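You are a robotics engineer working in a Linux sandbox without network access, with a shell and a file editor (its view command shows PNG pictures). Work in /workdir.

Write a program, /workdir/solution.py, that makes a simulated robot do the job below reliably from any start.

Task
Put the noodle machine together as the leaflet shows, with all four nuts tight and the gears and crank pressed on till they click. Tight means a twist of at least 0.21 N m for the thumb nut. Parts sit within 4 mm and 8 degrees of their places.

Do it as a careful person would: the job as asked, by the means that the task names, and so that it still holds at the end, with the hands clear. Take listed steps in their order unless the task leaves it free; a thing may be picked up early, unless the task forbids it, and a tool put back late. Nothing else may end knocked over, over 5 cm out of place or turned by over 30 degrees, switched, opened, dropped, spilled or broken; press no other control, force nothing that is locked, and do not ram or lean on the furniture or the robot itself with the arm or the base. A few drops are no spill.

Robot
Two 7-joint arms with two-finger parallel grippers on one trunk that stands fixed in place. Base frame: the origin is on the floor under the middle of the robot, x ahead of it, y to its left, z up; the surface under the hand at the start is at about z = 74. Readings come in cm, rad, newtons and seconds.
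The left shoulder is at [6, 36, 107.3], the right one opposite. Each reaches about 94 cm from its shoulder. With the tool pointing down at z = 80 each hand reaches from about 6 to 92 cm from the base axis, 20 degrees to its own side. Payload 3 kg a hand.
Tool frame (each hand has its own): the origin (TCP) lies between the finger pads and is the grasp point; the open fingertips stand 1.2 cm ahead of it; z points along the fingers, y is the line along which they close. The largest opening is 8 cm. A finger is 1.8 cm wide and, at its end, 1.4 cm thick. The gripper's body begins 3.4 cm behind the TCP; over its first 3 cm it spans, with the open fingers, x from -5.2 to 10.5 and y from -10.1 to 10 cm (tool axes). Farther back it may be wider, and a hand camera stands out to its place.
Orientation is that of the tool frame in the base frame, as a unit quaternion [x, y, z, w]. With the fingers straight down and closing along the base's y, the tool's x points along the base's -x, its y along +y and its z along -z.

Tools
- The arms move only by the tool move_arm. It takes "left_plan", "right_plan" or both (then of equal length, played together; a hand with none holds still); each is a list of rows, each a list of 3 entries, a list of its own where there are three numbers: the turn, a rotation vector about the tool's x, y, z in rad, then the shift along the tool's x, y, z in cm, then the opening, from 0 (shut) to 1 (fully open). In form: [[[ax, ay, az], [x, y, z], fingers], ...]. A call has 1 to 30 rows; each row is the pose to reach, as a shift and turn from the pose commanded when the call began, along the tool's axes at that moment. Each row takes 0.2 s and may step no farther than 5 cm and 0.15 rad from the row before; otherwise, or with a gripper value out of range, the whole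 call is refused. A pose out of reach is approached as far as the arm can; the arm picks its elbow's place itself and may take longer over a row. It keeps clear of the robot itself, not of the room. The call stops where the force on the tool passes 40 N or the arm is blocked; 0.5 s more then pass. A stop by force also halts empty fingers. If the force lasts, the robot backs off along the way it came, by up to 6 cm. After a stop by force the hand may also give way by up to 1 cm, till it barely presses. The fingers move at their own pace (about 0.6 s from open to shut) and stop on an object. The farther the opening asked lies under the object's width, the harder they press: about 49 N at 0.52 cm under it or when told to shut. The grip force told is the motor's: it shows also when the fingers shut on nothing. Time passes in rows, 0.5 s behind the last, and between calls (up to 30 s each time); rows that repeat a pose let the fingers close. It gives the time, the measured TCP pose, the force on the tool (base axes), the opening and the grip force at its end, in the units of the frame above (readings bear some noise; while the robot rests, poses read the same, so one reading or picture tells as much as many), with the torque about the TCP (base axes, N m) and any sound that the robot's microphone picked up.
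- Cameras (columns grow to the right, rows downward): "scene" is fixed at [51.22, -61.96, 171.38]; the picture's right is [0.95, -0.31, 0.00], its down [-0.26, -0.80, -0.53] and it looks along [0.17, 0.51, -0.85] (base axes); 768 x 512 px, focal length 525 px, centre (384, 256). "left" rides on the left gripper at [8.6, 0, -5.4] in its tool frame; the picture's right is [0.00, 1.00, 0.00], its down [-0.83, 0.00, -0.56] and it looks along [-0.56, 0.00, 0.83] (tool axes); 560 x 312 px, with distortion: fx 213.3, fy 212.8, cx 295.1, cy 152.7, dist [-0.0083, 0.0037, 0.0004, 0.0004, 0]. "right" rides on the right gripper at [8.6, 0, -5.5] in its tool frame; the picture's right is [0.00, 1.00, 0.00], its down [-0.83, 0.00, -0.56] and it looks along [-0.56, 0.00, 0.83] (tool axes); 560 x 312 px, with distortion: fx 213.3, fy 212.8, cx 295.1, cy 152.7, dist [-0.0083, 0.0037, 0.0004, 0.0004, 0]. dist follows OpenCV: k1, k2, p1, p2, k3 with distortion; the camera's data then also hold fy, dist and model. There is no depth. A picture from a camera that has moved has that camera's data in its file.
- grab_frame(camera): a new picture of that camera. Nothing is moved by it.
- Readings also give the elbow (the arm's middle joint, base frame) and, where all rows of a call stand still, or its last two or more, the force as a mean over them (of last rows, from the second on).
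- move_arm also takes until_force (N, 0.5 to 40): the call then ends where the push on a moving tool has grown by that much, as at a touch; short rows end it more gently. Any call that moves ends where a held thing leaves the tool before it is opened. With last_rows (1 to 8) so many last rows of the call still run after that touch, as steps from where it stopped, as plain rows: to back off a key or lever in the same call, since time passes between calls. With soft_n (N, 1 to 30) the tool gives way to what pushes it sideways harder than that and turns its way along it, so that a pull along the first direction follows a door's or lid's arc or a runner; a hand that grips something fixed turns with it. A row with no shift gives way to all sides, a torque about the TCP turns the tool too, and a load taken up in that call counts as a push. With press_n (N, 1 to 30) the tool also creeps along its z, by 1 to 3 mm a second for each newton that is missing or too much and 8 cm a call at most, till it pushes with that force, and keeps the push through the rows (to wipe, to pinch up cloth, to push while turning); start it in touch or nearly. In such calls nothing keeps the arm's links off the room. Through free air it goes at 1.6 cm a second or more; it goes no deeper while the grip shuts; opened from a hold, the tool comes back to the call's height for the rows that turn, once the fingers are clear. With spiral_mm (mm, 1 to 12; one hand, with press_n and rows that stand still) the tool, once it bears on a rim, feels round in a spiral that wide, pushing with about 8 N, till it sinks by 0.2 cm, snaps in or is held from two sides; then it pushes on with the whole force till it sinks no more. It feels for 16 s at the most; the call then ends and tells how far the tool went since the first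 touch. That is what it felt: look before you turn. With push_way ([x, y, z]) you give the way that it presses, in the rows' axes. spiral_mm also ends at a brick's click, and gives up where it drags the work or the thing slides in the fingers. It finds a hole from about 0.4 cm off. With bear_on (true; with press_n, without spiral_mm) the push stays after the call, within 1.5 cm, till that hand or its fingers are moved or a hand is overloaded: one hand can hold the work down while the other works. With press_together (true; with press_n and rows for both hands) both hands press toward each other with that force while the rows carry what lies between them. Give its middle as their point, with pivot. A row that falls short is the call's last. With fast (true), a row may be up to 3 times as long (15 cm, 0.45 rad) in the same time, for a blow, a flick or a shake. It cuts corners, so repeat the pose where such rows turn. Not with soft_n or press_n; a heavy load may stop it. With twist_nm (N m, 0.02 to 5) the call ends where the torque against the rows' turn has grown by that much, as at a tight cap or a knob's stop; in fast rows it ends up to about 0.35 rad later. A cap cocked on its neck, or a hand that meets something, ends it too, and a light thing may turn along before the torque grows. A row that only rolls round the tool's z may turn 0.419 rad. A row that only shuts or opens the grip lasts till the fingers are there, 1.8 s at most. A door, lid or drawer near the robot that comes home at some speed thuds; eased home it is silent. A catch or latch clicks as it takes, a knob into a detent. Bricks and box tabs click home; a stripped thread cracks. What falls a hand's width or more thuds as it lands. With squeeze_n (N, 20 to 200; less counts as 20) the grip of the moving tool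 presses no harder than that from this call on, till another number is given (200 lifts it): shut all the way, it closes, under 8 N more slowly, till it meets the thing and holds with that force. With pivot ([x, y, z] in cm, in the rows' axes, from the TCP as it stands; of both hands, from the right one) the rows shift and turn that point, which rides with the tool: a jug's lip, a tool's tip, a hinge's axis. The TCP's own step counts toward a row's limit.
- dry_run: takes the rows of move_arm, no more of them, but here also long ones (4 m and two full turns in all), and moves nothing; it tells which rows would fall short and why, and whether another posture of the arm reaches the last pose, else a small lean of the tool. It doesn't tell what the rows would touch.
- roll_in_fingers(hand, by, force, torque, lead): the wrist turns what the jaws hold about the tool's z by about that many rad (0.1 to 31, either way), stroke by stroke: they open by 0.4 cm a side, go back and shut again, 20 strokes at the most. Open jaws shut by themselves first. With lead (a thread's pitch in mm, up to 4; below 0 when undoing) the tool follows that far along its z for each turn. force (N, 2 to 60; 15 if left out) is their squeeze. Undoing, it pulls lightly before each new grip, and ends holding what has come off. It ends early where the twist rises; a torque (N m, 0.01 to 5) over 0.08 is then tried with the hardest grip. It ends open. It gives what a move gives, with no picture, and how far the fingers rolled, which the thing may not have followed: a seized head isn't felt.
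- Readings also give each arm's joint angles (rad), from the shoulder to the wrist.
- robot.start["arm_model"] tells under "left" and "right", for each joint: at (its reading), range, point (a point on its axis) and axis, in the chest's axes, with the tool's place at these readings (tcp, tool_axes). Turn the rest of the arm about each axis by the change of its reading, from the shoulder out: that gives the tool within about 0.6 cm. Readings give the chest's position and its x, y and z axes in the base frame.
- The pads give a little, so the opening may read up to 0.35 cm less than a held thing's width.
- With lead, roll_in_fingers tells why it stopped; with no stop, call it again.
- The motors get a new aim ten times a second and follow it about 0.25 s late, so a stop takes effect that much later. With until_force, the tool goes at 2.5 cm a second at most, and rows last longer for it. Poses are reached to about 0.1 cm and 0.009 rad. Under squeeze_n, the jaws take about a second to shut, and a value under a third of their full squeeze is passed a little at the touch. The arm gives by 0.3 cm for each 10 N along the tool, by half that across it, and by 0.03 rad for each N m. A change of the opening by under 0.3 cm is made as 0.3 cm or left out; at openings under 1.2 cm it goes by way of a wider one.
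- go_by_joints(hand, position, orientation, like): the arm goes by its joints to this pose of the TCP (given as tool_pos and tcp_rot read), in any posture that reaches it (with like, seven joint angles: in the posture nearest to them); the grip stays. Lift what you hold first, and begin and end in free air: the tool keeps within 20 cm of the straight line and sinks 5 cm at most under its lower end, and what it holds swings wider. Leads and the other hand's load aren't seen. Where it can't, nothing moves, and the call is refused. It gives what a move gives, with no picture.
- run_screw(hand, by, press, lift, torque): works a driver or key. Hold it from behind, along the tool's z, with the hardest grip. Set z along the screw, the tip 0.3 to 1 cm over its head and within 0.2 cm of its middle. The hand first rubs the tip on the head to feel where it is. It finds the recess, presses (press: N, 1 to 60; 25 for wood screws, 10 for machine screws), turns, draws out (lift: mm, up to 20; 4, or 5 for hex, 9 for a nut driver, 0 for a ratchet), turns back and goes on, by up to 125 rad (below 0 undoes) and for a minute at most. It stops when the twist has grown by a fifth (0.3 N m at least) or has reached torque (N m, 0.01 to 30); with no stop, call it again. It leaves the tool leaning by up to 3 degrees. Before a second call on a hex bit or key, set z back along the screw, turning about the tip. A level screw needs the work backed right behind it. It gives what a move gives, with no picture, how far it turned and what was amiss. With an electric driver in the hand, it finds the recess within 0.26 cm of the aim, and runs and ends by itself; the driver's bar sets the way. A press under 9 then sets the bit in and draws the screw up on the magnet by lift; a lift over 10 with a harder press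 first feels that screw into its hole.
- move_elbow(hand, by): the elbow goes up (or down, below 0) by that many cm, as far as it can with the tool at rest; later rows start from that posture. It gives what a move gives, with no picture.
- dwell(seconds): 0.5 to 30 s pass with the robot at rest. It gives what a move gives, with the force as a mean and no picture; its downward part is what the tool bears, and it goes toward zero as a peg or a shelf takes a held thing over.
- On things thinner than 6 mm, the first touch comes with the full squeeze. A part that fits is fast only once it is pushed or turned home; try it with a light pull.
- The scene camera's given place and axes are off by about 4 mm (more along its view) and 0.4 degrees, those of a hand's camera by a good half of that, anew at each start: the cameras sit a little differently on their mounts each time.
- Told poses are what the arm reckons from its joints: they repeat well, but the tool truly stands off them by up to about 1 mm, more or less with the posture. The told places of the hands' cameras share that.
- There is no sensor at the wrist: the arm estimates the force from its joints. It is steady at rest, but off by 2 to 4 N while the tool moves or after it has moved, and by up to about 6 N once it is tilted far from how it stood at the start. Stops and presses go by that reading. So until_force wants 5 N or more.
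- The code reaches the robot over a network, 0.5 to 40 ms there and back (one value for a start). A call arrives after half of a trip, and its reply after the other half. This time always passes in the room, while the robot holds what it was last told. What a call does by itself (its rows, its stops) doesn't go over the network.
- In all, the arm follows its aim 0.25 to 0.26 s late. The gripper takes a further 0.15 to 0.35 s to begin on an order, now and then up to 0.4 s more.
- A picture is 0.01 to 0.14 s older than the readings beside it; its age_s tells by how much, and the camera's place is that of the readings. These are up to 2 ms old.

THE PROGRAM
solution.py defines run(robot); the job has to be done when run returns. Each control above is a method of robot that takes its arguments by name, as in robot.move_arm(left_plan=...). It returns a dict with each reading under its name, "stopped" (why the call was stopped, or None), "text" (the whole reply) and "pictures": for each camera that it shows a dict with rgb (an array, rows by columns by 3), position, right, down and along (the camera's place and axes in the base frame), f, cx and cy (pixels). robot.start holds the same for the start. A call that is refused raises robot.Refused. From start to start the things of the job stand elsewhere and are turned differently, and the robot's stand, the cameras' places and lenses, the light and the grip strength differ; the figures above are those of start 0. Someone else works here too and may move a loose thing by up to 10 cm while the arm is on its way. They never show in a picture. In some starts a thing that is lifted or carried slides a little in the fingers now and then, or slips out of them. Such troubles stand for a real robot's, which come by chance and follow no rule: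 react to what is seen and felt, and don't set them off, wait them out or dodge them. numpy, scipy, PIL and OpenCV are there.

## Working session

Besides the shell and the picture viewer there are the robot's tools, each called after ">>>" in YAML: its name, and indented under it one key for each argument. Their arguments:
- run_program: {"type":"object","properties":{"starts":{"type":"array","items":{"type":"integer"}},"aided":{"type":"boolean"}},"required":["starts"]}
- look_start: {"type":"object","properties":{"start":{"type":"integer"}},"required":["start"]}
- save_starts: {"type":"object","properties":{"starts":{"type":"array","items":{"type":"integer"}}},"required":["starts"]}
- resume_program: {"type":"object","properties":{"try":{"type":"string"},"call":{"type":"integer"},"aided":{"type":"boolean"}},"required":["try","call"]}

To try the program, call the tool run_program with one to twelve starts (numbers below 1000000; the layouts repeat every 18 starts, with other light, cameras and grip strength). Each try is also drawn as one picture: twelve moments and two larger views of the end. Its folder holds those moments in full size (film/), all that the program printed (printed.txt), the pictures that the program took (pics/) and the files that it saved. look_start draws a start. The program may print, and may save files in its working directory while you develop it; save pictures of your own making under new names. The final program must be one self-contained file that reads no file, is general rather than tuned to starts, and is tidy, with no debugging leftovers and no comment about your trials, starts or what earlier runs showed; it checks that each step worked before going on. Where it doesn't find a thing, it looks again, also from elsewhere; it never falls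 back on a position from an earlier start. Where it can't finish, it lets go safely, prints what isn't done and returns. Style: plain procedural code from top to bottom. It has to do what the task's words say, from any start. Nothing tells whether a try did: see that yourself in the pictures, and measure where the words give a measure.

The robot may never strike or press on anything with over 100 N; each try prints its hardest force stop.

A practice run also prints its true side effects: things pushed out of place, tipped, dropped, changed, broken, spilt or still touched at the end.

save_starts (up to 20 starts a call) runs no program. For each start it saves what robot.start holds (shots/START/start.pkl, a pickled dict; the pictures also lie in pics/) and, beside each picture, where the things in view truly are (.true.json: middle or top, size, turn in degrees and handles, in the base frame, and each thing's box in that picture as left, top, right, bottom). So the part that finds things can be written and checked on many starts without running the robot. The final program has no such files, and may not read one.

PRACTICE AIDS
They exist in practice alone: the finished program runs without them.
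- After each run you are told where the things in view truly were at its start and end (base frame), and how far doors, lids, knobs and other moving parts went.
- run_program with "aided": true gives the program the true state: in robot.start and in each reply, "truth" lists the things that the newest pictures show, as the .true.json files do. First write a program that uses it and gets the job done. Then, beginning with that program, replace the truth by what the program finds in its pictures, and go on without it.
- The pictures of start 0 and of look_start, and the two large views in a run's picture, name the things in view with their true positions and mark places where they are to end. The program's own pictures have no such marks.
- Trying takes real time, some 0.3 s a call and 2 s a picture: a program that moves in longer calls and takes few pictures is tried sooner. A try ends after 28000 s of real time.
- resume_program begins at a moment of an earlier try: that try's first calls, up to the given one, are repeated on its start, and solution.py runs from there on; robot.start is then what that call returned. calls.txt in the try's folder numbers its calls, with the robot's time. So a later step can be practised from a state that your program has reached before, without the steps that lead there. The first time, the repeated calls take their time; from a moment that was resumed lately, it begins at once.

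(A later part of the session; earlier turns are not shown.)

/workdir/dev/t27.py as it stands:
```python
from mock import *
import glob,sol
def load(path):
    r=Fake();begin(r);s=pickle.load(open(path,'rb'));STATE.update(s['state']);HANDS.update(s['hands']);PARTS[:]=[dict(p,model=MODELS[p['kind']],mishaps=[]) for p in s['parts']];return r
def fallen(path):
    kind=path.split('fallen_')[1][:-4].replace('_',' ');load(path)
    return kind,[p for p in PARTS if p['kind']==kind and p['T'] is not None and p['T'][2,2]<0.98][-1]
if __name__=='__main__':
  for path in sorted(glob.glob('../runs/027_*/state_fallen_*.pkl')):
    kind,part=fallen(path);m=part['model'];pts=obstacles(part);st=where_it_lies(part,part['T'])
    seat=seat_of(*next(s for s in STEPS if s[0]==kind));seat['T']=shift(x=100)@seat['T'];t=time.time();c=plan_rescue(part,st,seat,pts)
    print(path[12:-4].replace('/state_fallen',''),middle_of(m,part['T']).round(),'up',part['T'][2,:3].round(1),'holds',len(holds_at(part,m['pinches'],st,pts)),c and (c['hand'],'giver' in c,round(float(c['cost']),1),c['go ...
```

```bash
cd /workdir/dev; cat src/30_vision*
```

```text
# ------------------------------------------------------------------ pictures

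# Colours, balanced on the white fingers: log(red / green), log(green / blue), and how far off.
COLOURS = {'grey': (0, 0, 0.2), 'black': (0, -0.04, 0.22), 'gold': (0.29, 0.85, 0.27),
           'green': (-0.42, 0.25, 0.32), 'red': (1.1, 0.2, 0.55)}


def sample(image, uv):
    flat = np.reshape(uv, (-1, 2)).astype(np.float32)
    padded = np.vstack([flat, np.zeros((1024 - len(flat) % 1024, 2), np.float32)])
    values = cv2.remap(image, padded.reshape(-1, 1024, 2), None, cv2.INTER_LINEAR)
    return values.reshape(len(padded), -1)[:len(flat)].reshape(uv.shape[:-1] + image.shape[2:])


def project(picture, points):
    """Pixels of points given in the camera's axes, and whether they lie in the picture."""
    depth = np.maximum(points[:, 2], 0.5)
    x, y = points[:, 0] / depth, points[:, 1] / depth
    k1, k2, p1, p2 = picture['dist'][:4]
    r2 = np.minimum(x * x + y * y, 4)
    k = 1 + k1 * r2 + k2 * r2 * r2
    uv = np.c_[x * k + 2 * p1 * x * y + p2 * (r2 + 2 * x * x),
               y * k + 2 * p2 * x * y + p1 * (r2 + 2 * y * y)] * picture['focal'] + picture['centre']
    size = np.array(picture['image'].shape[1::-1])
    return uv, (depth > 3) & (uv > 4).all(1) & (uv < size - 5).all(1)


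def camera(picture):
    return picture['tool'] @ picture['lens']['mount']


def make_picture(shot, position, opening, lens):
    """The camera's axes are told more finely than the tool's, so they give the tool's turn.
    The lens holds the camera's mount and its white, which its first picture sets."""
    axes = Rotation.from_matrix(np.c_[shot['right'], shot['down'], shot['along']]).as_matrix()
    picture = dict(tool=pose(position, axes @ LENS[:3, :3].T), lens=lens, opening=opening,
                   image=shot['rgb'].astype(np.float32), dist=shot['dist'],
                   focal=0.9965 * np.array([shot['f'], shot['fy']]),
                   centre=np.array([shot['cx'], shot['cy']]) - 0.5)
    if 'white' not in lens:
        spots = [(0.9, side * (opening / 2 + 1.5 + 0.1 * k), -1.2 - 0.2 * k)
                 for side in SIDES for k in range(5)]
        uv, _ = project(picture, apply(inverse(lens['mount']), spots))
        lens['white'] = np.median(sample(cv2.blur(picture['image'], (3, 3)), uv), 0)
    picture['image'] *= 170 / lens['white']
    return picture


def colour_map(picture, colour):
    """From 0 to 1, how much each pixel has that colour."""
    if colour not in picture:
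        level = np.log((cv2.GaussianBlur(picture['image'], (0, 0), 0.7) + 4) / 174)
        u, v, reach = COLOURS[colour]
        off = np.hypot(level[..., 0] - level[..., 1] - u, level[..., 1] - level[..., 2] - v)
        share = np.clip(2.5 - 2.5 * off / reach, 0, 1)
        dark = np.clip(-4 * (level.max(2) + 1), 0, 1)
        picture[colour] = share * {'black': dark, 'grey': 1 - dark}.get(colour, 1)
    return picture[colour]


# ------------------------------------------------------------------ fitting models to edges

def find_steps(image, uv, tangents, reach):
    """Across each edge sample: the offset in pixels of the likeliest colour step, and its height."""
    normals = tangents[:, ::-1] * [-1, 1]
    across = np.arange(-reach - 1.5, reach + 1.6, 0.5)
    grid = (uv[:, None, None] + across[:, None, None] * normals[:, None, None]
            + np.array([[-1.2], [0], [1.2]]) * tangents[:, None, None])
    cut = sample(image, grid).mean(2)
    step = np.linalg.norm(cut[:, 4:] + cut[:, 3:-1] - cut[:, 1:-3] - cut[:, :-4], axis=2) / 2
    before, peak, after, across = step[:, :-2], step[:, 1:-1], step[:, 2:], across[3:-3]
    peak = np.where((peak >= before) & (peak >= after), peak, 0)
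    best = np.arange(len(uv)), (np.sqrt(peak) * np.exp(-0.8 * (across / reach) ** 2)).argmax(1)
    bend = np.minimum(before[best] - 2 * peak[best] + after[best], -1e-3)
    offsets = across[best[1]] + np.clip(0.25 * (before[best] - after[best]) / bend, -0.25, 0.25)
    return normals, offsets, peak[best]


def match(picture, model, T, reach, blockers):
    """Compare the visible edges of a model at T with a picture. For each sample: its point, the
    gradient of its pixel across the edge, the offset seen there and a weight."""
    eye = camera(picture)
    edges = moved_edges(T, outline(model, apply(inverse(T), eye[:3, 3])))
    seen = moved_edges(inverse(eye), edges)
    uv, visible = project(picture, seen[:, :3])
    tangents = (project(picture, seen[:, :3] + 0.01 * seen[:, 3:])[0] - uv) * 100
    visible &= np.linalg.norm(tangents, axis=1) > 2
    if 'solids' in model:
        blockers = np.vstack([moved(picture['tool'], fingers(picture['opening'])), *blockers])
        for solids, grow in ((moved(T, model['solids']), -0.03), (blockers, 0.06)):
            visible[visible] = ~hidden(solids, eye[:3, 3], edges[visible, :3], grow)
    if not visible.any():
        return np.zeros((0, 8))
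    seen = seen[visible, :3]
    normals, offsets, heights = find_steps(picture['image'], uv[visible], unit(tangents[visible]), reach)
    gradients = np.c_[normals, -(normals * seen[:, :2]).sum(1) / seen[:, 2]] / seen[:, 2:]
    return np.c_[edges[visible, :3], picture['focal'][0] * gradients @ eye[:3, :3].T,
                 offsets, np.clip((heights - 5) / 15, 0, 1)]


def leverage(matches, axes):
    """How the matched edges move in the picture as the model is nudged in the given axes."""
    gradients = matches[:, 3:6] @ axes[:3, :3]
    return np.c_[gradients, np.cross(apply(inverse(axes), matches[:, :3]), gradients)]


def solve(levers, matches, reach, total, spread):
    """One robust least squares step; the total so far is held to zero within its spread."""
    stiffness, step = 1 / np.square(spread), 0 * total
    offsets, weights = matches[:, 6], matches[:, 7]
    for _ in range(5):
        trust = weights / (1 + ((offsets - levers @ step) / (0.3 * reach)) ** 2)
        step = np.linalg.solve(levers.T @ (levers * trust[:, None]) + np.diag(stiffness),
                               levers.T @ (trust * offsets) - stiffness * total)
    return step


def support(matches):
    """The share of the edge samples that the pictures bear out."""
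    return np.mean(matches[:, 7] * np.exp(-(matches[:, 6] / 1.1) ** 2)) if len(matches) else 0.0


def fit(model, T, pictures, spread, blockers=(), axes=None, reaches=(6, 4, 3, 2, 2)):
    """Refine the pose of a model. The spread tells how far it may be off along and about the
    axes. Returns the pose and the share of its visible edges that the pictures bear out."""
    axes = pose(T[:3, 3]) if axes is None else axes
    start, total = inverse(axes) @ T, np.zeros(6)
    spread = np.r_[spread[:3], np.radians(spread[3:])] / 3
    for reach in reaches:
        matches = np.vstack([match(picture, model, T, reach, blockers) for picture in pictures])
        if len(matches) < 15:
            return T, 0.0
        total += solve(leverage(matches, axes @ nudge(total)), matches, reach, total, spread)
        T = axes @ nudge(total) @ start
    return T, support(matches)


# ------------------------------------------------------------------ searching

CELL = 0.4


def plan_view(model, rest):
    """Points on the coloured top of a resting model, and points just beside it."""
    low, high = np.percentile(apply(rest, model['skin']), (0, 100), axis=0)
    axes = [np.arange(a, b, 0.3) for a, b in zip(low - (1.2, 1.2, 0), high + (1.3, 1.3, 0.1))]
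    points = lattice(*axes).reshape(-1, len(axes[2]), 3)
    gaps = distance(moved(rest, model['solids']), points.reshape(-1, 3)).reshape(len(points), -1)
    nearest = gaps <= np.maximum(gaps.min(1, keepdims=True) + 0.01, 0)
    tops = points[np.arange(len(points)), (nearest * points[..., 2]).argmax(1)]
    on_top = tops[distance(moved(rest, model['coloured']), tops) <= 0]
    beside = tops[(gaps.min(1) > 0.45) & (gaps.min(1) < 0.9)]
    return [p[np.linspace(0, len(p) - 1, 70).astype(int)] for p in (on_top, beside)]


def free_of(picture, solids):
    """1 where the solids leave the picture free."""
    free = np.ones(picture['image'].shape[:2], np.float32)
    for solid in solids:
        uv, _ = project(picture, apply(inverse(camera(picture)), skin(solid[None], 1)))
        cv2.fillConvexPoly(free, cv2.convexHull(uv.astype(np.int32)), 0)
    return cv2.erode(free, np.ones((5, 5)))


def colour_share(pictures, colour, points, least=1, blockers=()):
    """For each point, the mean share of a colour in the pictures that show it; where fewer than
    the least number do, the missing ones count as without it."""
    total, views = np.zeros(len(points)), np.full(len(points), 0.05)
    for picture in pictures:
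        if 'open' not in picture:
            picture['open'] = free_of(picture, moved(picture['tool'], fingers(picture['opening'])))
        uv, visible = project(picture, apply(inverse(camera(picture)), points))
        visible &= sample(picture['open'], uv) > 0.9
        for solid in (solid for solids in blockers for solid in solids):
            visible[visible] = ~hidden(solid[None], camera(picture)[:3, 3], points[visible], 0.1)
        total += visible * sample(colour_map(picture, colour), uv)
        views += visible
    return total / np.maximum(views, least)


def guesses(model, rests, pictures, area, table, blockers, count, alike=180, background=()):
    """The likeliest resting poses of a model in an area (x0, y0, x1, y1), going by colour alone.
    What has that colour in the pictures of the background too does not count. Two guesses at
    one place are turned against each other by more than the angle alike."""
    margin = int(np.abs(model['skin']).max() / CELL) + 8
    size = np.ceil(np.subtract(area[2:], area[:2]) / CELL).astype(int)
    corner = np.array([area[0] - CELL * margin, area[1] - CELL * margin, table])
    counts = (*(size + 2 * margin), 17)
    cells = corner + CELL * lattice(*map(np.arange, counts))
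    volume = colour_share(pictures, model['colour'], cells) - colour_share(background, model['colour'], cells)
    volume = np.maximum(volume, 0).reshape(counts).astype(np.float32)
    poses, scores = [], []
    for rest in rests:
        on_top, beside = plan_view(model, rest)
        repeats = len(model['turns']) if abs(rest[2, 2]) > 0.99 else 1
        for yaw in np.arange(0, 360 / repeats, 180 / margin if repeats < 3 else 360):
            score = np.zeros(size, np.float32)
            for points, weight in ((on_top, 1), (beside, -0.7)):
                for i, j, k in np.round(apply(spin('z', yaw), points) / CELL + (margin, margin, 0)).astype(int):
                    score += weight / len(points) * volume[i:i + size[0], j:j + size[1], min(k, 16)]
            poses.append(spin('z', yaw) @ rest)
            scores.append(score)
    scores, turns, found = np.array(scores), np.array(poses)[:, :3, :3], []
    blockers = np.vstack(blockers)
    while len(found) < count and scores.max() > 0.25:
        which, i, j = np.unravel_index(scores.argmax(), scores.shape)
        T = shift(area[0] + CELL * i, area[1] + CELL * j, table) @ poses[which]
        points = apply(T, model['skin'][::len(model['skin']) // 30])
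        if any(hidden(blockers, camera(picture)[:3, 3], points, 0.3).mean() < 0.5 for picture in pictures):
            found.append((T, scores[which, i, j]))
        like = (turns * turns[which]).sum((1, 2)) > 0.999 + 2 * np.cos(np.radians(alike))
        scores[like, max(i - 5, 0):i + 6, max(j - 5, 0):j + 6] = 0
    return found


def best_place(pictures, colour, points, weights, around, reach, step, yaws):
    """The place and yaw near a pose where the weighted points gather most of a colour."""
    offsets, found = np.arange(-reach, reach + 0.1, step), []
    places = around[:3, 3] + lattice(offsets, offsets, [0])
    for yaw in yaws:
        turned = spin('z', yaw) @ pose(rotation=around[:3, :3])
        shares = colour_share(pictures, colour, (places[:, None] + apply(turned, points)).reshape(-1, 3))
        scores = shares.reshape(len(places), -1) @ weights
        found.append((scores.max(), pose(places[scores.argmax()]) @ turned))
    return max(found, key=lambda entry: entry[0])[1]


def guess_frame(pictures, around):
    """Where the frame roughly stands: first by its green patch, then by the rim of that patch."""
    inside = lattice(np.arange(-10, 15, 3), np.arange(-9, 10, 3), [0.5])
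    outside = np.vstack([lattice(np.arange(-10, 15, 3), span(11), [0]),
                         lattice(span(14.5, 1.7), np.arange(-9, 10, 3), [0])])
    weights = np.r_[np.full(len(inside), 1 / len(inside)), np.full(len(outside), -1 / len(outside))]
    T = best_place(pictures, 'green', np.vstack([inside, outside]), weights, around,
                   24, 1.5, np.arange(-30, 31, 7.5))
    for picture in pictures:
        green = cv2.GaussianBlur(colour_map(picture, 'green'), (0, 0), 1.5)
        picture['rim'] = np.hypot(*np.gradient(green))
    edges = FRAME['edges'][::4, :3]
    for reach, step, yaws in ((4, 0.5, np.arange(-12, 13, 3)), (0.6, 0.15, np.arange(-3, 4))):
        T = best_place(pictures, 'rim', edges, np.ones(len(edges)), T, reach, step, yaws)
    return T


def calibrate(pictures, frame):
    """Fit a camera's mount to the edges of its own fingers and, together with the pose of the
    frame, to the edges of the frame. Returns that pose and how well the pictures bear it out."""
    lens, total = pictures[0]['lens'], np.zeros(12)
    spread = np.r_[0.25, 0.25, 0.25, np.radians([0.26] * 3), 1, 1, 0.3, 0.001, 0.001, 0.05]
    still = dict(pictures[0], image=np.mean([picture['image'] for picture in pictures], 0))
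    for reach in (4, 3, 3, 2, 2, 1.5, 1.5):
        T = frame @ nudge(total[6:])
        matches = [match(still, FINGERS, still['tool'], reach, ()) * ([1] * 7 + [3])]
        levers = [np.c_[-leverage(matches[0], camera(still)), np.zeros((len(matches[0]), 6))]]
        for picture in pictures:
            matches.append(match(picture, FRAME, T, reach, ()))
            levers.append(np.c_[-leverage(matches[-1], camera(picture)), leverage(matches[-1], T)])
        step = solve(np.vstack(levers), np.vstack(matches), reach, total, spread)
        lens['mount'], total = lens['mount'] @ nudge(step[:6]), total + step
    return frame @ nudge(total[6:]), support(np.vstack(matches[1:]))


def find_mount(pictures):
    """A first estimate of a camera's mount, from its fingers in the mean of its pictures."""
    still = dict(pictures[0], image=np.mean([picture['image'] for picture in pictures], 0))
    fits = [fit(FINGERS, still['tool'] @ pose(offset), [still], (1, 1, 1, 0.3, 0.3, 0.3),
                axes=camera(still)) for offset in lattice(*[(-0.3, 0, 0.3)] * 3)]
    return inverse(max(fits, key=lambda entry: entry[1])[0]) @ camera(still)


def has_roller_ends(model, T, pictures):
    """From 0 to 1, whether a roller's body and axle end where the model's do."""
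    low, high = model['skin'][:, 2].min(), model['skin'][:, 2].max()
    heights = (low + 0.6, high - 0.6, low - 0.9, high + 1.0)
    grey = colour_share(pictures, 'grey', apply(T, [(0, 0, z) for z in heights]))
    crest = apply(T, [(0, 0, z) for z in (-6.1, -5.7, -5.3, 5.3, 5.7, 6.1)]) + 0.9 * model['solids'][0, 12] * UP
    body = colour_share(pictures, model['colour'], crest).reshape(2, 3).mean(1)
    return min(1, 0.3 + grey[:2].min()) * (1 - 0.7 * grey[2:].max()) * min(1, 0.4 + body.min())


def fit_about(model, T, pictures, spread, blockers, offsets, axes=None):
    """Fit a model; if the pictures bear that out poorly, also try from poses round about."""
    best = fit(model, T, pictures, spread, blockers, axes)
    axes = pose(T[:3, 3]) if axes is None else axes
    for offset in offsets if best[1] < 0.66 else ():
        other = fit(model, axes @ offset @ inverse(axes) @ T, pictures, spread, blockers, axes)
        if other[1] > best[1] + 0.03:
            best = other
    return best


AROUND = [spin('z', angle) @ shift(0.7) @ spin('z', -angle) for angle in range(0, 360, 60)]


RESTING = (1.5, 1.5, 0.06, 0.5, 0.5, 20)      # how far a guess at a part may be off
LEANING = (1.5, 1.5, 1.0, 12, 12, 20)         # and how far if it may lean on something


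def sightings(kind, pictures, area, table, blockers, count):
    """Poses at which parts of a kind seem to be laid out in an area, each with its merit."""
    model, found = MODELS[kind], []
    likely = guesses(model, model['rests'][:1], pictures, area, table, blockers, 2 * count + 3)
    for T, score in likely:
        offsets = AROUND if score > 0.88 * likely[:count][-1][1] else ()
        T, merit = fit_about(model, T, pictures, RESTING, blockers, offsets)
        found.append((merit, kind, T))
        if 'roller' in kind:
            flips = [T @ shift(z=along) @ spin('y', 180) for along in (0, model['skin'][:, 2].max() - 8.68)]
            fits = [(T, merit)] + [fit(model, flip, pictures, RESTING, blockers) for flip in flips]
            found[-1:] = [(merit * has_roller_ends(model, T, pictures), kind, T) for T, merit in fits]
    return found


def identify(kind, pictures, area, table, blockers):
    """Poses at which a part seems to lie in a small area, each with its merit. It may lie
    whichever way up or, if nothing else fits well, lean on something."""
    model = MODELS[kind]
    fits = [fit(model, T, pictures, RESTING, blockers)
            for T, _ in guesses(model, model['rests'], pictures, area, table, blockers, 24, 25)]
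    if all(merit < 0.6 for _, merit in fits):
        slants = [resting(model['skin'], spin(axis, angle) @ model['upright'])
                  for axis in ('x' if model['turns'] is ROUND else 'xy')
                  for angle in (-20, 20, 45, 70, 110, 135, 160)]
        fits += [(T, merit - 0.05) for T, merit in (
            fit(model, T, pictures, LEANING, blockers)
            for T, _ in guesses(model, slants, pictures, area, table, blockers, 40, 25))]
    for T, _ in sorted(fits, key=lambda entry: -entry[1])[:4]:
        T, merit = fit_about(model, T, pictures, LEANING, blockers, AROUND)
        fits.append((T, merit - 0.05))
    return [(merit * (has_roller_ends(model, T, pictures) if 'roller' in kind else 1), kind, T)
            for T, merit in fits]


def keep_changes(picture, before, colour):
    """Let a colour count only where a picture differs from an earlier one of the same view."""
    now, then = (np.log(cv2.GaussianBlur(view['image'], (0, 0), 1.5) + 10) for view in (picture, before))
    now -= np.median(now - then, (0, 1))
    change = np.maximum(now - cv2.dilate(then, None), cv2.erode(then, None) - now).max(2)
    picture[colour] = colour_map(picture, colour) * np.clip(change / 0.06 - 0.3, 0, 1)


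def tumbled(model, pictures, middle, blockers):
    """Poses round a point, any way up, in which a model fills out what has its colour in the
    pictures. Many random poses are improved by ever smaller random steps; the best come first."""
    counts, rng = np.array([110, 110, 55]), np.random.default_rng(0)
    corner = middle - CELL * counts * (0.5, 0.5, 0)
    cells = corner + CELL * lattice(*map(np.arange, counts))
    volume = colour_share(pictures, model['colour'], cells, len(pictures)) > 0.3
    volume, filled = np.zeros(len(cells)), np.flatnonzero(volume)
    volume[filled] = colour_share(pictures, model['colour'], cells[filled], 2.5, blockers) ** 3
    if volume.max() < 0.1:
        return []
    centre = model['skin'].mean(0)
    points = rng.uniform(model['skin'].min(0) - 1, model['skin'].max(0) + 1, (9000, 3))
    gaps = distance(model['solids'], points)
    inside, beside = points[gaps < 0][:70], points[(gaps > 0.4) & (gaps < 1)][:70]
    points, weights = np.vstack([inside, beside]) - centre, np.r_[[1] * len(inside), [-0.7] * len(beside)]

    def score(places, turns):
        spots = places[:, None] + points @ turns.as_matrix().transpose(0, 2, 1)
        return map_coordinates(volume.reshape(counts), ((spots - corner) / CELL).T, order=1).T @ weights

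    places = cells[rng.choice(len(cells), 400, p=volume ** 2 / np.sum(volume ** 2))]
    turns = Rotation.random(400, rng)
    scores = score(places, turns)
    for size in np.geomspace(1.2, 0.08, 120):
        new_places = places + rng.normal(0, size, places.shape)
        new_turns = turns * Rotation.from_rotvec(rng.normal(0, size / points.std() / 2, places.shape))
        new_scores = score(new_places, new_turns)
        better = new_scores > scores
        places[better], turns[better], scores[better] = new_places[better], new_turns[better], new_scores[better]
    return [pose(places[k], turns[k].as_matrix()) @ pose(-centre) for k in np.argsort(-scores)]


def top_up(kind, T):
    """Of the poses in which a roller or a strap looks the same, the one with its top side up."""
    if 'roller' in kind:
        return T @ spin('z', np.degrees(np.arctan2(-T[2, 0], T[2, 1])))
    return T @ shift(z=0.8) @ spin('x', 180) if kind == 'strap' and T[2, 2] < 0 else T


def identify_tumbled(kind, pictures, middle, blockers, seats):
    """Poses at which a part seems to have come to rest on other things or in one of its seats,
    each with its merit. A long part is also tried farther along itself, a roller end for end."""
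    model, starts = MODELS[kind], list(seats)

    def sighting(T):
        T, merit = fit(model, T, pictures, LEANING, blockers, reaches=(8, 6, 4, 3, 2, 2))
        surface = apply(T, skin(model['coloured'], 1))
        surface = surface[distance(np.vstack(blockers), surface) > 0.2]
        merit *= min(1, 0.4 + colour_share(pictures, model['colour'], surface, 1, blockers).sum() / (len(surface) + 1))
        return merit * (has_roller_ends(model, T, pictures) if 'roller' in kind else 1) ** 0.4, kind, top_up(kind, T)

    for T in tumbled(model, pictures, middle, blockers):
        if len(starts) < 30 and all(misfit(model, T, other) > 0.4 for other in starts):
            starts.append(T)
    found = sorted(map(sighting, starts), key=lambda entry: -entry[0])
    ways = [shift(x=along) for along in np.arange(-4, 4.1, 0.8)] if kind == 'strap' else []
    if 'roller' in kind:
        ways = [shift(z=along) @ spin('y', flip) for along in np.arange(-3.2, 3.3, 0.8) for flip in (0, 180)]
    return found + [sighting(T @ way) for _, _, T in found[:2] for way in ways]


def misfit(model, T, other_T):
    """How far a part at one pose stands out of the room that it takes at another."""
    return distance(moved(other_T, model['solids']), apply(T, model['skin'][::3])).max()


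def overlap(model, T, other, other_T):
    gaps = distance(moved(other_T, other['solids']), apply(T, model['skin'][::3]))
    return gaps.min() < -0.35 or other is not FRAME and np.mean(gaps < 0.1) > 0.5
```

```bash
cd /workdir/dev; cat src/40_planning*
```

```text
# ------------------------------------------------------------------ what is known

STATE = {}      # the robot, its last readings, the frame's pose, the hand at work and its load
HANDS = {}      # per hand: its lens, the frame's pose as it sees it, and the opening asked
PARTS = []      # each: kind, model, pose T (None while lost or held), and whether it is fitted


def table():
    return STATE['frame'][2, 3]


def others(part):
    """The frame and every other part whose place is known, as models with poses."""
    return [(FRAME, STATE['frame'])] + [(other['model'], other['T']) for other in PARTS
                                        if other is not part and other['T'] is not None]


def blockers(part):
    return [moved(T, model['solids']) for model, T in others(part)]


def obstacles(part):
    points = np.vstack([apply(T, model['skin']) for model, T in others(part)])
    return points[points[:, 2] > table() + 0.3]


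def middle_of(model, T):
    return apply(T, model['skin'].mean(0))


# ------------------------------------------------------------------ reach and room

STANDOFF = 7            # a part is looked at from this far back along the tool
WRIST = 20.7            # and this far back lies the wrist
STROKE = 4.5            # a part that cannot be taken is drawn this far at a time
HAND_SKIN = skin(HAND, 1.2)


def side_of(hand):
    return 1 if hand == 'left' else -1


def nearest_hand(point):
    return min(SHOULDERS, key=lambda hand: np.linalg.norm(point - SHOULDERS[hand]))


def slack(hand, T):
    """How much farther the arm could stretch at a pose of the tool."""
    wrist = T[:3, 3] - WRIST * T[:3, 2] - SHOULDERS[hand]
    along = wrist @ T[:3, 2]
    return 71.9 - np.hypot(along, np.linalg.norm(wrist - along * T[:3, 2]) - 8.8)


def attitude(hand, T):
    """The tool's tilt from straight down (x, y) and its yaw, in rad and without a jump within the
    wrist's range, and how far that yaw lies from the middle of the range."""
    tilt = unit(np.array([T[1, 2], -T[0, 2], 0])) * np.arccos(np.clip(-T[2, 2], -1, 1))
    level = nudge(np.r_[0, 0, 0, -tilt]) @ T @ DOWN
    out = unit((T[:3, 3] - SHOULDERS[hand])[:2])
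    middle = np.arctan2(out[1], out[0]) - 0.785 * side_of(hand) - 0.7 * tilt[:2] @ out
    off = (np.arctan2(level[1, 0], level[0, 0]) - middle + np.pi) % (2 * np.pi) - np.pi
    return np.r_[tilt[:2], middle + off], off


def gap(solids, T, points):
    """The room, up to 2 cm, between solids at a pose and the table or any of the points."""
    solids = moved(T, solids)
    reach = (np.abs(solids[:, 3:12].reshape(-1, 3, 3)) * solids[:, None, 12:15]).sum(2)
    rods = solids[:, 15] > 0
    slope = np.abs(solids[rods, 11])
    reach[rods, 2] = solids[rods, 14] * slope + solids[rods, 12] * np.sqrt(1 - np.minimum(slope, 1) ** 2)
    low, high = (solids[:, :3] - reach).min(0), (solids[:, :3] + reach).max(0)
    if low[2] < table():
        return low[2] - table()
    points = points[points[:, 2] > low[2] - 2]
    points = points[((points > low - 2) & (points < high + 2)).all(1)]
    return min(2, low[2] - table(), distance(solids, points).min(initial=2))


def strain(hand, T):
    """What a pose of the tool costs the arm; endless where it is out of reach. The wrist tilts
    outward only so far, and tilted any other way it loses some of its roll at one end."""
    wrist, spare = T[:3, 3] - WRIST * T[:3, 2], slack(hand, T)
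    if T[2, 2] > 0.05 or wrist[2] < table() + 10.5:
        return np.inf
    if spare < 0.15 or slack(hand, T @ shift(z=-STANDOFF)) < -0.4:
        return np.inf
    turn, off = attitude(hand, T)
    tilt, out = np.hypot(*turn[:2]) * unit(T[:2, 2]), (wrist - SHOULDERS[hand])[:2]
    outward = max(0, tilt @ unit(out))
    lost = min(2.2 * np.linalg.norm(tilt - outward * unit(out)), 1.15)
    if outward > 0.26 + 0.013 * np.linalg.norm(out) or not lost - 2.75 < off * side_of(hand) < 2.75:
        return np.inf
    return max(0, 1 - spare) + 0.3 * np.linalg.norm(tilt) + 0.1 * off ** 2


def crowding(T, width, points, place):
    """What it costs that the hand comes close to things on its way in; endless where it hits."""
    tips = np.vstack([fingers(width), fingers(width + (RELEASE if 'way' in place else PLAY))])
    way, cost = place.get('way', -STANDOFF * T[:3, 2]), 0
    for back in (0, 0.35, 0.7, 1):
        for solids, least, ample in ((tips, 0.03, 0.3), (HAND, 0.2, 1.2)):
            room = gap(solids, pose(back * way) @ T, points)
            if room < least:
                return np.inf
            cost = max(cost, 3 * max(0, 1 - room / ample) ** 2)
    return cost


# ------------------------------------------------------------------ planning a carry
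# A place is a dict with the part's pose T there; a seat also has its way out.
# A carry tells the part, the hand, the grasp, the tool's poses to take and to leave it, and the goal.

def misgiving(part, T):
    """What a pose of the tool costs for being like those at which something has gone wrong."""
    return sum(max(0, 1 - apart(T, wrong)[0] / 15) * np.prod(np.diag(T.T @ wrong)[1:3]) ** 10
               for wrong in part['mishaps'])


def best_hold(hand, part, grasp, place, points):
    """The cheapest pose of the tool that holds the part at a place with a grasp, and its cost.
    It is kept with the place, since that is tried with many others."""
    if (hand, id(grasp)) not in place:
        options = [(pose(drop * UP) @ place['T'] @ turn @ grasp['tool'], drop)
                   for turn in place.get('turns', part['model']['turns']) for drop in place.get('drops', [0])]
        options = [(T, drop) for T, drop in options if abs(T[2, 1]) < 0.6 or 'way' in place]
        costs = [strain(hand, T) + 1.5 * drop + misgiving(part, T) for T, drop in options]
        best = np.inf, None
        for index in np.argsort(costs):
            if costs[index] < best[0]:
                cost = costs[index] + crowding(options[index][0], grasp['width'], points, place)
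                best = (cost, options[index][0]) if cost < best[0] else best
        place[hand, id(grasp)] = best
    return place[hand, id(grasp)]


def hands_at(place):
    return [hand for hand in SHOULDERS if np.linalg.norm((place['T'][:3, 3] - SHOULDERS[hand])[:2]) < 94]


def best_carry(part, grasps, start, goal, points, limit=np.inf):
    """The cheapest carry with one hand from one place to another, or None."""
    best = None
    for grasp in grasps:
        for hand in sorted(set(hands_at(start)) & set(hands_at(goal))):
            cost = grasp['cost'] + (0.3 if hand != STATE['hand'] else 0)
            for place in sorted((start, goal), key=lambda place: 'spare' in place):
                allowed = cost < limit and (grasp['seats'] or 'way' not in goal)
                cost += best_hold(hand, part, grasp, place, points)[0] if allowed else np.inf
            if cost < limit:
                limit = cost
                best = dict(part=part, hand=hand, grasp=grasp, take=start[hand, id(grasp)][1],
                            leave=goal[hand, id(grasp)][1], goal=goal, cost=cost)
    return best


def holds_at(part, grasps, place, points):
    """The ways to hold a part at a place, the cheapest first."""
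    holds = [(hand, grasp, *best_hold(hand, part, grasp, place, points))
             for hand in hands_at(place) for grasp in grasps if grasp['seats'] or 'way' not in place]
    holds = [dict(part=part, hand=hand, grasp=grasp, take=T, leave=T, goal=place, cost=cost + grasp['cost'])
             for hand, grasp, cost, T in holds if cost < np.inf]
    return sorted(holds, key=lambda hold: hold['cost'])


def hands_fit(giver_width, taker_width, taker):
    """Whether two hands keep clear of each other as they meet and part; the taker's pose is
    given in the giver's axes."""
    tips = skin(whole_hand(taker_width)[len(HAND):], 0.4)
    for T in (taker, taker @ shift(z=-2), shift(z=2) @ taker):
        for points, least in ((HAND_SKIN, 0.7), (tips, 0.3)):
            if distance(whole_hand(giver_width), apply(T, points)).min() < least:
                return False
    return True


def meetings(carry, points):
    """Poses beside the frame for the hand that gives a part, at which the other can take it."""
    giver, taker, solids = carry['giver'], carry['taker'], whole_hand(8)
    side = side_of(giver['hand'])
    spot = STATE['frame'][:3, 3] + (-7, 19 * np.sign(giver['take'][1, 3] - STATE['frame'][1, 3]), 0)
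    for height in range(16, 32, 3):
        options = [pose(spot + height * UP) @ spin('x', -side * tilt) @ DOWN @ spin('z', roll)
                   for tilt in (90, 75, 60, 45) for roll in range(0, 360, 15)]
        options = [(strain(giver['hand'], T) + strain(carry['hand'], T @ taker) + abs((T @ taker)[0, 2]), T)
                   for T in options if side * (T @ taker)[1, 2] > 0.5]
        for cost, T in sorted(options, key=lambda option: option[0])[:8]:
            if cost < 2.5 and all(gap(solids, at @ shift(z=back), points) > 1.4
                                  for at in (T, T @ taker) for back in (0, -STANDOFF)):
                yield T


def best_hand_over(part, start, goals, points):
    """A carry in which one hand, the giver, picks the part up and the other takes it from the far
    side. The taker's pose is told in the giver's axes."""
    model, seconds, options = part['model'], {}, []
    for hold in (hold for goal in goals for hold in holds_at(part, model['grasps'], goal, points)):
        seconds.setdefault((hold['hand'], id(hold['grasp'])), hold)
    for first in holds_at(part, model['pinches'], start, points)[:30]:
        for second in (second for second in seconds.values() if second['hand'] != first['hand']):
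            for turn in model['turns'][::len(model['turns']) // 4 or 1]:
                taker = inverse(first['grasp']['tool']) @ turn @ second['grasp']['tool']
                if taker[2, 2] < 0.05:
                    cost = first['cost'] + second['cost'] + 3 + 2 * (1 + taker[2, 2])
                    options.append(dict(second, giver=first, taker=taker, cost=cost))
    for carry in sorted(options, key=lambda carry: carry['cost'])[:300]:
        if hands_fit(carry['giver']['grasp']['width'], carry['grasp']['width'], carry['taker']):
            if any(True for _ in meetings(carry, points)):
                return carry
    return None


def where_it_lies(part, T):
    """A strap may be taken with the hand leaning across it, for it rolls flat in the pads."""
    place = dict(T=T)
    if part['kind'] == 'strap' and T[2, 2] > 0.7:
        place['turns'] = [turn @ shift(z=0.4) @ spin('x', lean) @ shift(z=-0.4)
                          for turn in TWO_WAYS for lean in range(-20, 21, 2)]
    return place


def spare_places(part, rest, near, points, room=1.5):
    """Free places for the part on the table among the other parts. Those near a point come first,
    those in front of the frame's middle, toward the table's edge, come later."""
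    spots = lattice(np.arange(50, 96, 2.0), np.arange(-60, 61, 2.0))
    spots = spots[[cv2.pointPolygonTest(STATE['bare'], tuple(spot), False) >= 0 for spot in spots]]
    repeats = len(part['model']['turns']) if abs(rest[2, 2]) > 0.99 else 1
    in_front = np.maximum(STATE['frame'][0, 3] - 6 - spots[:, 0], 0)
    for x, y in spots[np.argsort(np.linalg.norm(spots - near[:2], axis=1) + 1.5 * in_front)]:
        for yaw in range(0, 360 // repeats, 45):
            T = shift(x, y, table()) @ spin('z', yaw) @ rest
            if gap(part['model']['solids'], shift(z=2) @ T, points + 2 * UP) > room:
                yield dict(where_it_lies(part, T), spare=True)


def first_of(options):
    return next(filter(None, options), None)


def cheapest(carries):
    return min(filter(None, carries), key=lambda carry: carry['cost'], default=None)


def plan_by_table(part, start, seat, points, limit):
    """The first leg of a way to the seat on which the part is set down and taken anew."""
    grasps, best, tried = part['model']['grasps'], None, 0
    if not holds_at(part, grasps, start, points) or not holds_at(part, grasps, seat, points):
        return None
    for spare in islice(spare_places(part, part['model']['upright'], part['T'][:3, 3], points), 1200):
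        second = best_carry(part, grasps, spare, seat, points, limit)
        first = second and best_carry(part, grasps, start, spare, points, limit - second['cost'])
        if first:
            limit = first['cost'] + second['cost']
            best = dict(first, cost=limit)
        tried += best is not None
        if tried > 25:
            break
    return best


def plan_rescue(part, start, seat, points):
    """A carry that brings a fallen part upright, or at least to where that can be done."""
    model, handy = part['model'], apply(STATE['frame'], (-9, -19, 0))
    if not holds_at(part, model['pinches'], start, points):
        return None
    spares, goals = list(islice(spare_places(part, model['upright'], handy, points), 240)), [seat]
    for hand in SHOULDERS:
        goals += islice((spare for spare in spares if any(
            hold['hand'] == hand for hold in holds_at(part, model['grasps'], spare, points))), 6)

    def righting(place):
        return (cheapest(best_carry(part, model['pinches'], place, goal, points) for goal in goals)
                or best_hand_over(part, place, goals, points))

    as_it_lies = resting(model['skin'], pose(rotation=part['T'][:3, :3]))
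    roomy = islice(spare_places(part, as_it_lies, handy, points, 1.99), 12)
    shifts = filter(None, (best_carry(part, model['pinches'], start, spare, points) for spare in roomy))
    return righting(start) or first_of(carry for carry in shifts if righting(carry['goal']))


def best_touch(hand, spot, way, points):
    """The pose in which the shut fingertips best draw a spot along a way, or None. They touch
    with an edge, and by choice trail behind the leaning hand."""
    trailing, best = pose(spot) @ spin('z', np.degrees(np.arctan2(way[1], way[0]))), (np.inf, None)
    for roll, edge in ((0, 0.9), (90, 1.4), (-90, 1.4)):
        for yaw, lean in sorted(lattice(range(-180, 180, 15), range(15, 56, 5)), key=lambda pair: abs(pair[0])):
            T = trailing @ spin('z', yaw) @ spin('y', lean) @ DOWN @ shift(edge, 0, -1.2) @ spin('z', roll)
            cost = (abs(yaw) + abs(roll)) / 60 + abs(lean - 40) / 30 + strain(hand, T)
            if cost < best[0]:
                cost += crowding(T, 0, points, {}) + crowding(pose(way) @ T, 0, points, {})
                best = (cost, T) if cost < best[0] else best
    return best[1]


def plan_drag(part):
    """A stroke of the fingertips on a part's top that draws it into reach or away from the frame.
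    A strap is drawn only across its length, so that it stays on its rest. The other parts are
    touched behind their middle, or they would tip."""
    model, T, points = part['model'], part['T'], obstacles(part)
    middle, surface = middle_of(model, T), apply(T, model['skin'])
    core = surface[np.linalg.norm((surface - middle)[:, :2], axis=1) < 1.3]
    top = core[core[:, 2] > core[:, 2].max() - 0.1].mean(0)
    hand, frame = nearest_hand(top), moved(STATE['frame'], box((-11.5, 15), (-13, 11), (0, 20)))

    def awkward(way):
        far = np.linalg.norm((top + way - SHOULDERS[hand])[:2])
        return 2 * max(0, far - 76) + max(0, 12 - distance(frame, (top + way)[None])[0])

    turns, ahead = ([T @ turn for turn in TWO_WAYS], 0.18) if part['kind'] == 'strap' else (ROUND, -0.45)
    ways = sorted((STROKE * unit(turn[:3, 1] * (1, 1, 0)) for turn in turns), key=awkward)
    in_the_way = np.vstack([points, surface[surface[:, 2] > top[2] + 0.4]])
    for way in (way for way in ways if awkward(way) < awkward(0) - 1):
        if min(gap(model['solids'], pose(k * way + 2 * UP) @ T, points + 2 * UP) for k in (0.5, 1)) <= 0.1:
            continue
        for aside in (0, 2, -2):
            spot = top + aside * unit(np.cross(UP, way))
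            if not aside or distance(moved(T, model['solids']), spot[None])[0] < 0.1:
                touch = best_touch(hand, spot + ahead * unit(way), way, in_the_way)
                if touch is not None:
                    return dict(part=part, hand=hand, touch=touch, way=way)
    return None


def plan_clearing(part):
    """A carry that takes a close neighbour of a hemmed-in part away to a spare place."""
    solids = moved(part['T'], part['model']['solids'])
    loose = [other for other in PARTS if other is not part and other['T'] is not None and not other['fitted']]
    rooms = [distance(solids, apply(other['T'], other['model']['skin'])).min() for other in loose]
    for other in [loose[k] for k in np.argsort(rooms) if rooms[k] < 5]:
        model, start, points = other['model'], where_it_lies(other, other['T']), obstacles(other)
        if holds_at(other, model['grasps'], start, points):
            for spare in islice(spare_places(other, model['upright'], other['T'][:3, 3], points), 400):
                far = apart(spare['T'], part['T'])[0] > 13
                carry = far and best_carry(other, model['grasps'], start, spare, points)
                if carry:
                    return carry
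    return None


def plan(parts, seat):
    """Choose among like parts and plan the next carry: straight to the seat if that is easy."""
    cases = [(part, where_it_lies(part, part['T']), dict(seat), obstacles(part)) for part in parts]
    best = None
    for part, *case in cases:
        best = best_carry(part, part['model']['grasps'], *case, best['cost'] if best else np.inf) or best
    if best is None or best['cost'] > 6:
        for case in cases:
            best = plan_by_table(*case, best['cost'] if best else np.inf) or best
    return best or cheapest(plan_rescue(*case) for case in cases)


def seat_of(kind, T, way):
    """A roller may be let go a little over its seat, where the fingers have more room."""
    seat = dict(T=STATE['frame'] @ T, way=STATE['frame'][:3, :3] @ (way + 1.2 * unit(way)))
    if 'roller' in kind:
        seat['drops'] = np.arange(0, 2.1, 0.25)
    return seat
```

```bash
cd /workdir/dev; cat src/50_moving*; cat fr.py u10.py
```

```text
# ------------------------------------------------------------------ moving

class Mishap(Exception):
    """Something has not worked out, so the step has to be tried anew."""


def call(name, **arguments):
    try:
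        reply = getattr(STATE['robot'], name)(**arguments)
    except STATE['robot'].Refused as refusal:
        raise Mishap(refusal)
    STATE['readings'].update(reply)
    STATE['clicked'] |= 'snap' in reply['text']
    return reply


def reading(hand, name):
    return np.array(STATE['readings'][f'{hand}_{name}'])


def tool(hand):
    return pose(reading(hand, 'tool_pos'), Rotation.from_quat(reading(hand, 'tcp_rot')).as_matrix())


def look(hand):
    shot = call('grab_frame', camera=hand)['pictures'][hand]
    return make_picture(shot, reading(hand, 'tool_pos'), reading(hand, 'grip_width'), HANDS[hand]['lens'])


def as_rows(hand, steps):
    opening = HANDS[hand]['opening'] / 8
    return {hand + '_plan': [[rotvec(T).tolist(), T[:3, 3].tolist(), opening] for T in steps]}


def play(hand, steps, **options):
    """One call of the arm, with poses given from where the tool stands. Returns why it stopped."""
    return call('move_arm', **as_rows(hand, steps), **options)['stopped']


def set_fingers(hand, opening):
    HANDS[hand]['opening'] = float(np.clip(opening, 0, 8))
    play(hand, [np.eye(4)] * 3, squeeze_n=60)


SHORT = 'the arm fell short'


def follow(hand, path, **options):
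    """Take the tool along poses. Returns why it did not get to the last one, or None."""
    path = path + path[-1:] * 2
    for first in range(0, len(path), 20):
        stretch = path[first:first + 20]
        stopped = play(hand, [inverse(tool(hand)) @ T for T in stretch], **options)
        off, turned = apart(tool(hand), stretch[-1])
        if stopped or off > 0.8 or turned > 2:
            return stopped or SHORT
    return None


def between(hand, start, goal, step):
    """Poses on the straight way to a goal, turning the way round that the wrist can."""
    a, b = attitude(hand, start)[0], attitude(hand, goal)[0]
    count, path = int(max(apart(start, goal)[0] / step, np.linalg.norm(b - a) / 0.11)) + 1, []
    for share in np.arange(1, count) / count:
        tilt_x, tilt_y, yaw = a + share * (b - a)
        position = start[:3, 3] + share * (goal - start)[:3, 3]
        path.append(nudge(np.r_[position, tilt_x, tilt_y, 0]) @ spin('z', np.degrees(yaw)) @ DOWN)
    return path + [goal]


def within_reach(hand, T, spare=0.5):
    for _ in range(200):
        if slack(hand, T) > spare:
            break
        T = pose(-0.1 * unit((T[:3, 3] - SHOULDERS[hand]) * (1, 1, 0))) @ T
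    return T


def move(hand, goal, step=1.5):
    """Go straight to a pose through free air."""
    stopped = follow(hand, between(hand, tool(hand), goal, step))
    if stopped == SHORT:
        stopped = follow(hand, between(hand, tool(hand), goal, step))
    if stopped:
        raise Mishap(stopped)


def feel(hand, goal, force=8, step=0.4):
    """Go gently toward a pose until the hand touches something. Returns how far short it stays."""
    way = unit((goal - tool(hand))[:3, 3])
    follow(hand, between(hand, tool(hand), goal, step), until_force=force)
    return (goal - tool(hand))[:3, 3] @ way


def push(hand, way, force, farther=0, **options):
    """Press along a direction of the room, maybe aim a little farther still, and ease off again.
    Returns the pose that the tool had under the force."""
    way = way @ tool(hand)[:3, :3]
    stopped = play(hand, [np.eye(4)] * 8, press_n=force, push_way=way.tolist(), **options)
    pressed = tool(hand)
    if not stopped:
        aims = [0.3, 0.6, 0.9, 1, 1, 1] * (farther > 0)
        play(hand, [pose(way * farther * aim) for aim in aims] + [pose(way * -0.025 * force)] * 2)
    return pressed


def at_height(hand, T, height):
    return within_reach(hand, shift(z=height - T[2, 3]) @ T)


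def clear_height(hand, solids, T, floor, points):
    """The lowest height, from a floor up, over which solids on the tool keep clear of things."""
    heights = np.r_[np.arange(table() + 31, floor, -1.5), floor]
    blocked = (height for height in heights if gap(solids, at_height(hand, T, height), points) < 1.4)
    return next(blocked, floor - 1.5) + 1.5


def is_loaded(hand):
    return STATE['load'] is not None and hand == STATE['hand']


def bulk(hand):
    """The solids of a hand and its load, in the tool's axes."""
    solids = [HAND, fingers(HANDS[hand]['opening']), fingers(reading(hand, 'grip_width'))]
    if is_loaded(hand):
        solids.append(moved(STATE['load']['held'], STATE['load']['model']['solids']))
    return np.vstack(solids)


def route(hand, goal):
    """The way to a pose over everything in between. A load is carried no higher than need be."""
    start, goal, solids, points = tool(hand), within_reach(hand, goal), bulk(hand), obstacles(None)
    floor = table() + 7 if is_loaded(hand) else max(table() + 7, start[2, 3], goal[2, 3])
    way = [start] + between(hand, start, goal, 2)
    heights = maximum_filter1d([clear_height(hand, solids, T, floor, points) for T in way], 11)
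    heights[[0, -1]] = np.maximum(heights[[0, -1]], (start[2, 3], goal[2, 3]))
    heights = np.minimum(np.maximum.accumulate(heights), np.maximum.accumulate(heights[::-1])[::-1])
    changes, path = np.diff(heights, prepend=0, append=0) != 0, [start]
    corners = [at_height(hand, way[k], heights[k]) for k in np.flatnonzero(changes[:-1] | changes[1:])]
    for corner in corners + [goal]:
        if max(apart(path[-1], corner)) > 0.01:
            step = 4 if abs(corner - path[-1])[2, 3] < 0.1 and corner[2, 3] > table() + 12 else 2
            path += [within_reach(hand, T) for T in between(hand, path[-1], corner, step)]
    return path


def leave_edge(hand):
    """Take the load away from the table's edge while it is low, so that it would not fall off."""
    start, solids, points = tool(hand), bulk(hand), obstacles(None)
    inward, across, _ = (STATE['frame'] - start)[:3, 3]
    for share, rise, aside in lattice((1, 0.7, 0.4), (1, 2.5, 4.5), np.sign(-across) * np.arange(0, 13, 3)):
        corners = [shift(x, y, rise) @ start for x, y in ((0, 0), (0, aside), (share * inward, aside))]
        path = corners[:1] + between(hand, *corners[:2], 2.5) + between(hand, *corners[1:], 2.5)
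        if share * inward > 3.5 and all(slack(hand, T) > 0.5 and gap(solids, T, points) > 0.6 for T in path):
            stopped = follow(hand, path)
            if stopped not in (None, SHORT):
                raise Mishap(stopped)
            return


def can_meet(giver, first, taker, second):
    """Whether the joints allow one hand a path, and then the other, without moving."""
    first, second = ([path[int(k)] for k in np.linspace(0, len(path) - 1, 15)] for path in (first, second))
    rows = {}
    for hand, poses in ((giver, first + first[-1:] * 15), (taker, second[:1] * 15 + second)):
        rows.update(as_rows(hand, [inverse(tool(hand)) @ T for T in poses]))
    return 'short' not in call('dry_run', **rows)['text']


AT_EASE = [0, -0.2, 0, 2.3, 0, 1.1, 0]        # the joints of a parked arm


def twist(hand):
    """How far the upper arm is turned about itself, in rad."""
    return abs(reading(hand, 'joint angles')[2])


def park(hand):
    """Take the hand out of the way. An arm that has wound itself up is unwound there."""
    T = shift(52, 54 * side_of(hand), table() + 34) @ DOWN
    for _ in range(8):
        stopped = follow(hand, route(hand, T))
        if stopped != SHORT:
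            break
    if stopped and tool(hand)[2, 3] < table() + 24:
        raise Mishap(stopped)
    if stopped or twist(hand) > 0.6:
        call('go_by_joints', hand=hand, position=T[:3, 3].tolist(), orientation=[0, 1, 0, 0], like=AT_EASE)


def go(hand, goal, opening=None):
    """Travel to a pose. Unless that is to take over a load, the other hand makes way.
    An empty hand whose arm winds itself up on the way starts anew from its parking place."""
    if hand != STATE['hand'] and not STATE['load']:
        park(STATE['hand'])
        STATE['hand'] = hand
    if opening is not None:
        HANDS[hand]['opening'] = opening
    stopped = follow(hand, route(hand, goal))
    if not STATE['load'] and (stopped == SHORT or twist(hand) > 1.7):
        park(hand)
        stopped = follow(hand, route(hand, goal))
    if stopped:
        raise Mishap(stopped)


def viewpoint(hand, target, away, yaw, lean):
    """The pose of the tool from which its camera looks at a point."""
    turn = spin('z', yaw) @ spin('y', -lean) @ DOWN
    return pose(target) @ turn @ LENS @ shift(z=-away) @ inverse(CAMERAS[hand])


def feasible(hand, T):
    """As near to a pose of the open hand as reach and room allow."""
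    T = within_reach(hand, T, 2.5)
    return at_height(hand, T, clear_height(hand, whole_hand(8), T, T[2, 3], obstacles(None)))


def look_from(hand, poses):
    pictures = []
    for T in poses:
        try:
            go(hand, feasible(hand, T), 8)
        except Mishap as mishap:
            print(f'on the way to a viewpoint: {mishap}')
        pictures.append(look(hand))
    return pictures


"""offline on-frame cases"""
from t27 import *
def cases(pattern='036'):
    out=[]
    for run in sorted(glob.glob(f'../runs/{pattern}_*')):
        ks=[int(m) for m in re.findall(r'\] frame [a-z ]+ w \S+ p(\d+)',re.sub(' +',' ',open(run+'/log.txt').read()))]
        out+=[(run.split('/')[-1],k) for k in ks[::8]]
    return out
def case(run,k):
    load(f'../runs/{run}/state_0.pkl');ds=[pickle.load(open(f'../runs/{run}/dev/{k+i:03d}.pkl','rb')) for i in range(8)]
    PARTS[:]=[dict(p,model=MODELS[p['kind']],mishaps=[]) for p in ds[0]['parts']];kind=ds[0]['text'][6:]
    ps=[dict(d['picture'],image=d['picture']['image'].astype(np.float32)) for d in ds]
    for a,b in zip(ps[:4],ps[4:]): keep_changes(a,b,MODELS[kind]['colour'])
    return kind,ps[:4],[(t['centre'],t['tilt'],t['yaw']) for t in ds[0]['truth'] if t['name'].endswith(kind) and abs(t['centre'][0]-70)<18 and abs(t['centre'][1]-STATE['frame'][1,3])<20]
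def show(kind,ps,T):
    row=[]
    for p in ps:
        im=canvas(p,1)
        if T is not None: overlay(im,p,MODELS[kind],T,blockers(None),s=1)
        cue=(p[MODELS[kind]['colour']]*255).astype(np.uint8)[...,None].repeat(3,2)
        row.append(np.vstack([im[20:290,130:450],cv2.resize(cue[20:290,130:450],(160,135)).repeat(1,0).tolist() and np.hstack([cv2.resize(cue[20:290,130:450],(160,135)),np.zeros((135,160,3),np.uint8)])]))
    return np.hstack(row)
if __name__=='__main__':
    C=cases(sys.argv[2] if len(sys.argv)>2 else '036');rows=[]
    for i in eval(sys.argv[1]):
        if i>=len(C): break
        kind,ps,truth=case(*C[i]);t=time.time();f=sorted(identify_tumbled(kind,ps,STATE['frame'][:3,3],blockers(None),[STATE['frame']@T for n,T,_ in STEPS if n==kind]),key=lambda e:-e[0]);m=MODELS[kind]
        print(i,C[i],kind,truth,f'{time.time()-t:.0f}s')
        shown=[]
        f=[e for e in f if not any(overlap(m,e[2],*o) for o in others(None))]
        for merit,_,T in f:
            if len(shown)<3 and all(distance(moved(o,m['solids']),apply(T,m['skin'][::10])).max()>0.3 for o in shown):
                shown.append(T);print(f"     {merit:.2f} edge {fit(m,T,ps,LEANING,blockers(None),reaches=(2,))[1]:.2f} col {colour_share(ps,m['colour'],apply(T,skin(m['coloured'],1))).mean():.2f}",middle_of(m,T).round(1),T[:3,2].round(2),'overlap' if any(overlap(m,T,*o) for o in others(None)) else '')
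        rows.append(show(kind,ps,f[0][2] if f else None))
    cv2.imwrite('/workdir/pics/a.png',np.vstack(rows))

# stress: parts are let fall on their way over the frame; only steps up to the nuts
RNG = {}
_go = go
def go(hand, goal, opening=None):
    part, rng = STATE['load'], RNG['r']
    if part and RNG.get('fitting') and not part.get('upset') and rng.random() < RNG['p'].get(part['kind'].split()[-1], 0) and time.time() - LIMIT['start'] < 5000:
        path = route(hand, goal)
        near = [k for k, T in enumerate(path) if (np.abs(apply(inverse(STATE['frame']), T[:3, 3])[:2]) < (13, 14 if 'roller' in part['kind'] else 8.5)).all() and k < len(path) - 1]
        if near:
            k = int(rng.choice(near)); follow(hand, path[:k + 1]); HANDS[hand]['opening'] = 8; play(hand, [np.eye(4)] * 6)
            part['upset'] = True; log('== DROPPED', part['kind'], 'at', tool(hand)[:3, 3]); raise Mishap('dev drop')
    return _go(hand, goal, opening)
_fit_part = fit_part
def fit_part(carry):
    RNG['fitting'] = True
    try: _fit_part(carry)
    finally: RNG['fitting'] = False
_ido = do_step
def do_step(kind, T, way):
    if 'gear' in kind: return False
    if _ido(kind, T, way): return True
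    part = [p for p in PARTS if p['kind'] == kind and not p['fitted']]; part.sort(key=lambda p: not p.get('upset'))
    log('== GAVE UP', kind, [(t['name'], t['centre'], t['tilt']) for t in STATE['readings'].get('truth', []) if kind.split()[-1] in t['name']])
    part[0].update(fitted=True, missing=True)
    return 'roller' not in kind
def turn_nut(nut, by, torque): return True
def tighten_nuts(): return True
_run = run
def run(robot):
    limit(7000); RNG['r'] = np.random.default_rng(int(robot.start['pictures']['scene']['rgb'].astype(int).sum()))
    RNG['p'] = dict(roller=0.55, keeper=0.6, strap=0.6, nut=0.6)
    try: _run(robot)
    except Exception: log(traceback.format_exc()); _print('CRASH')
```

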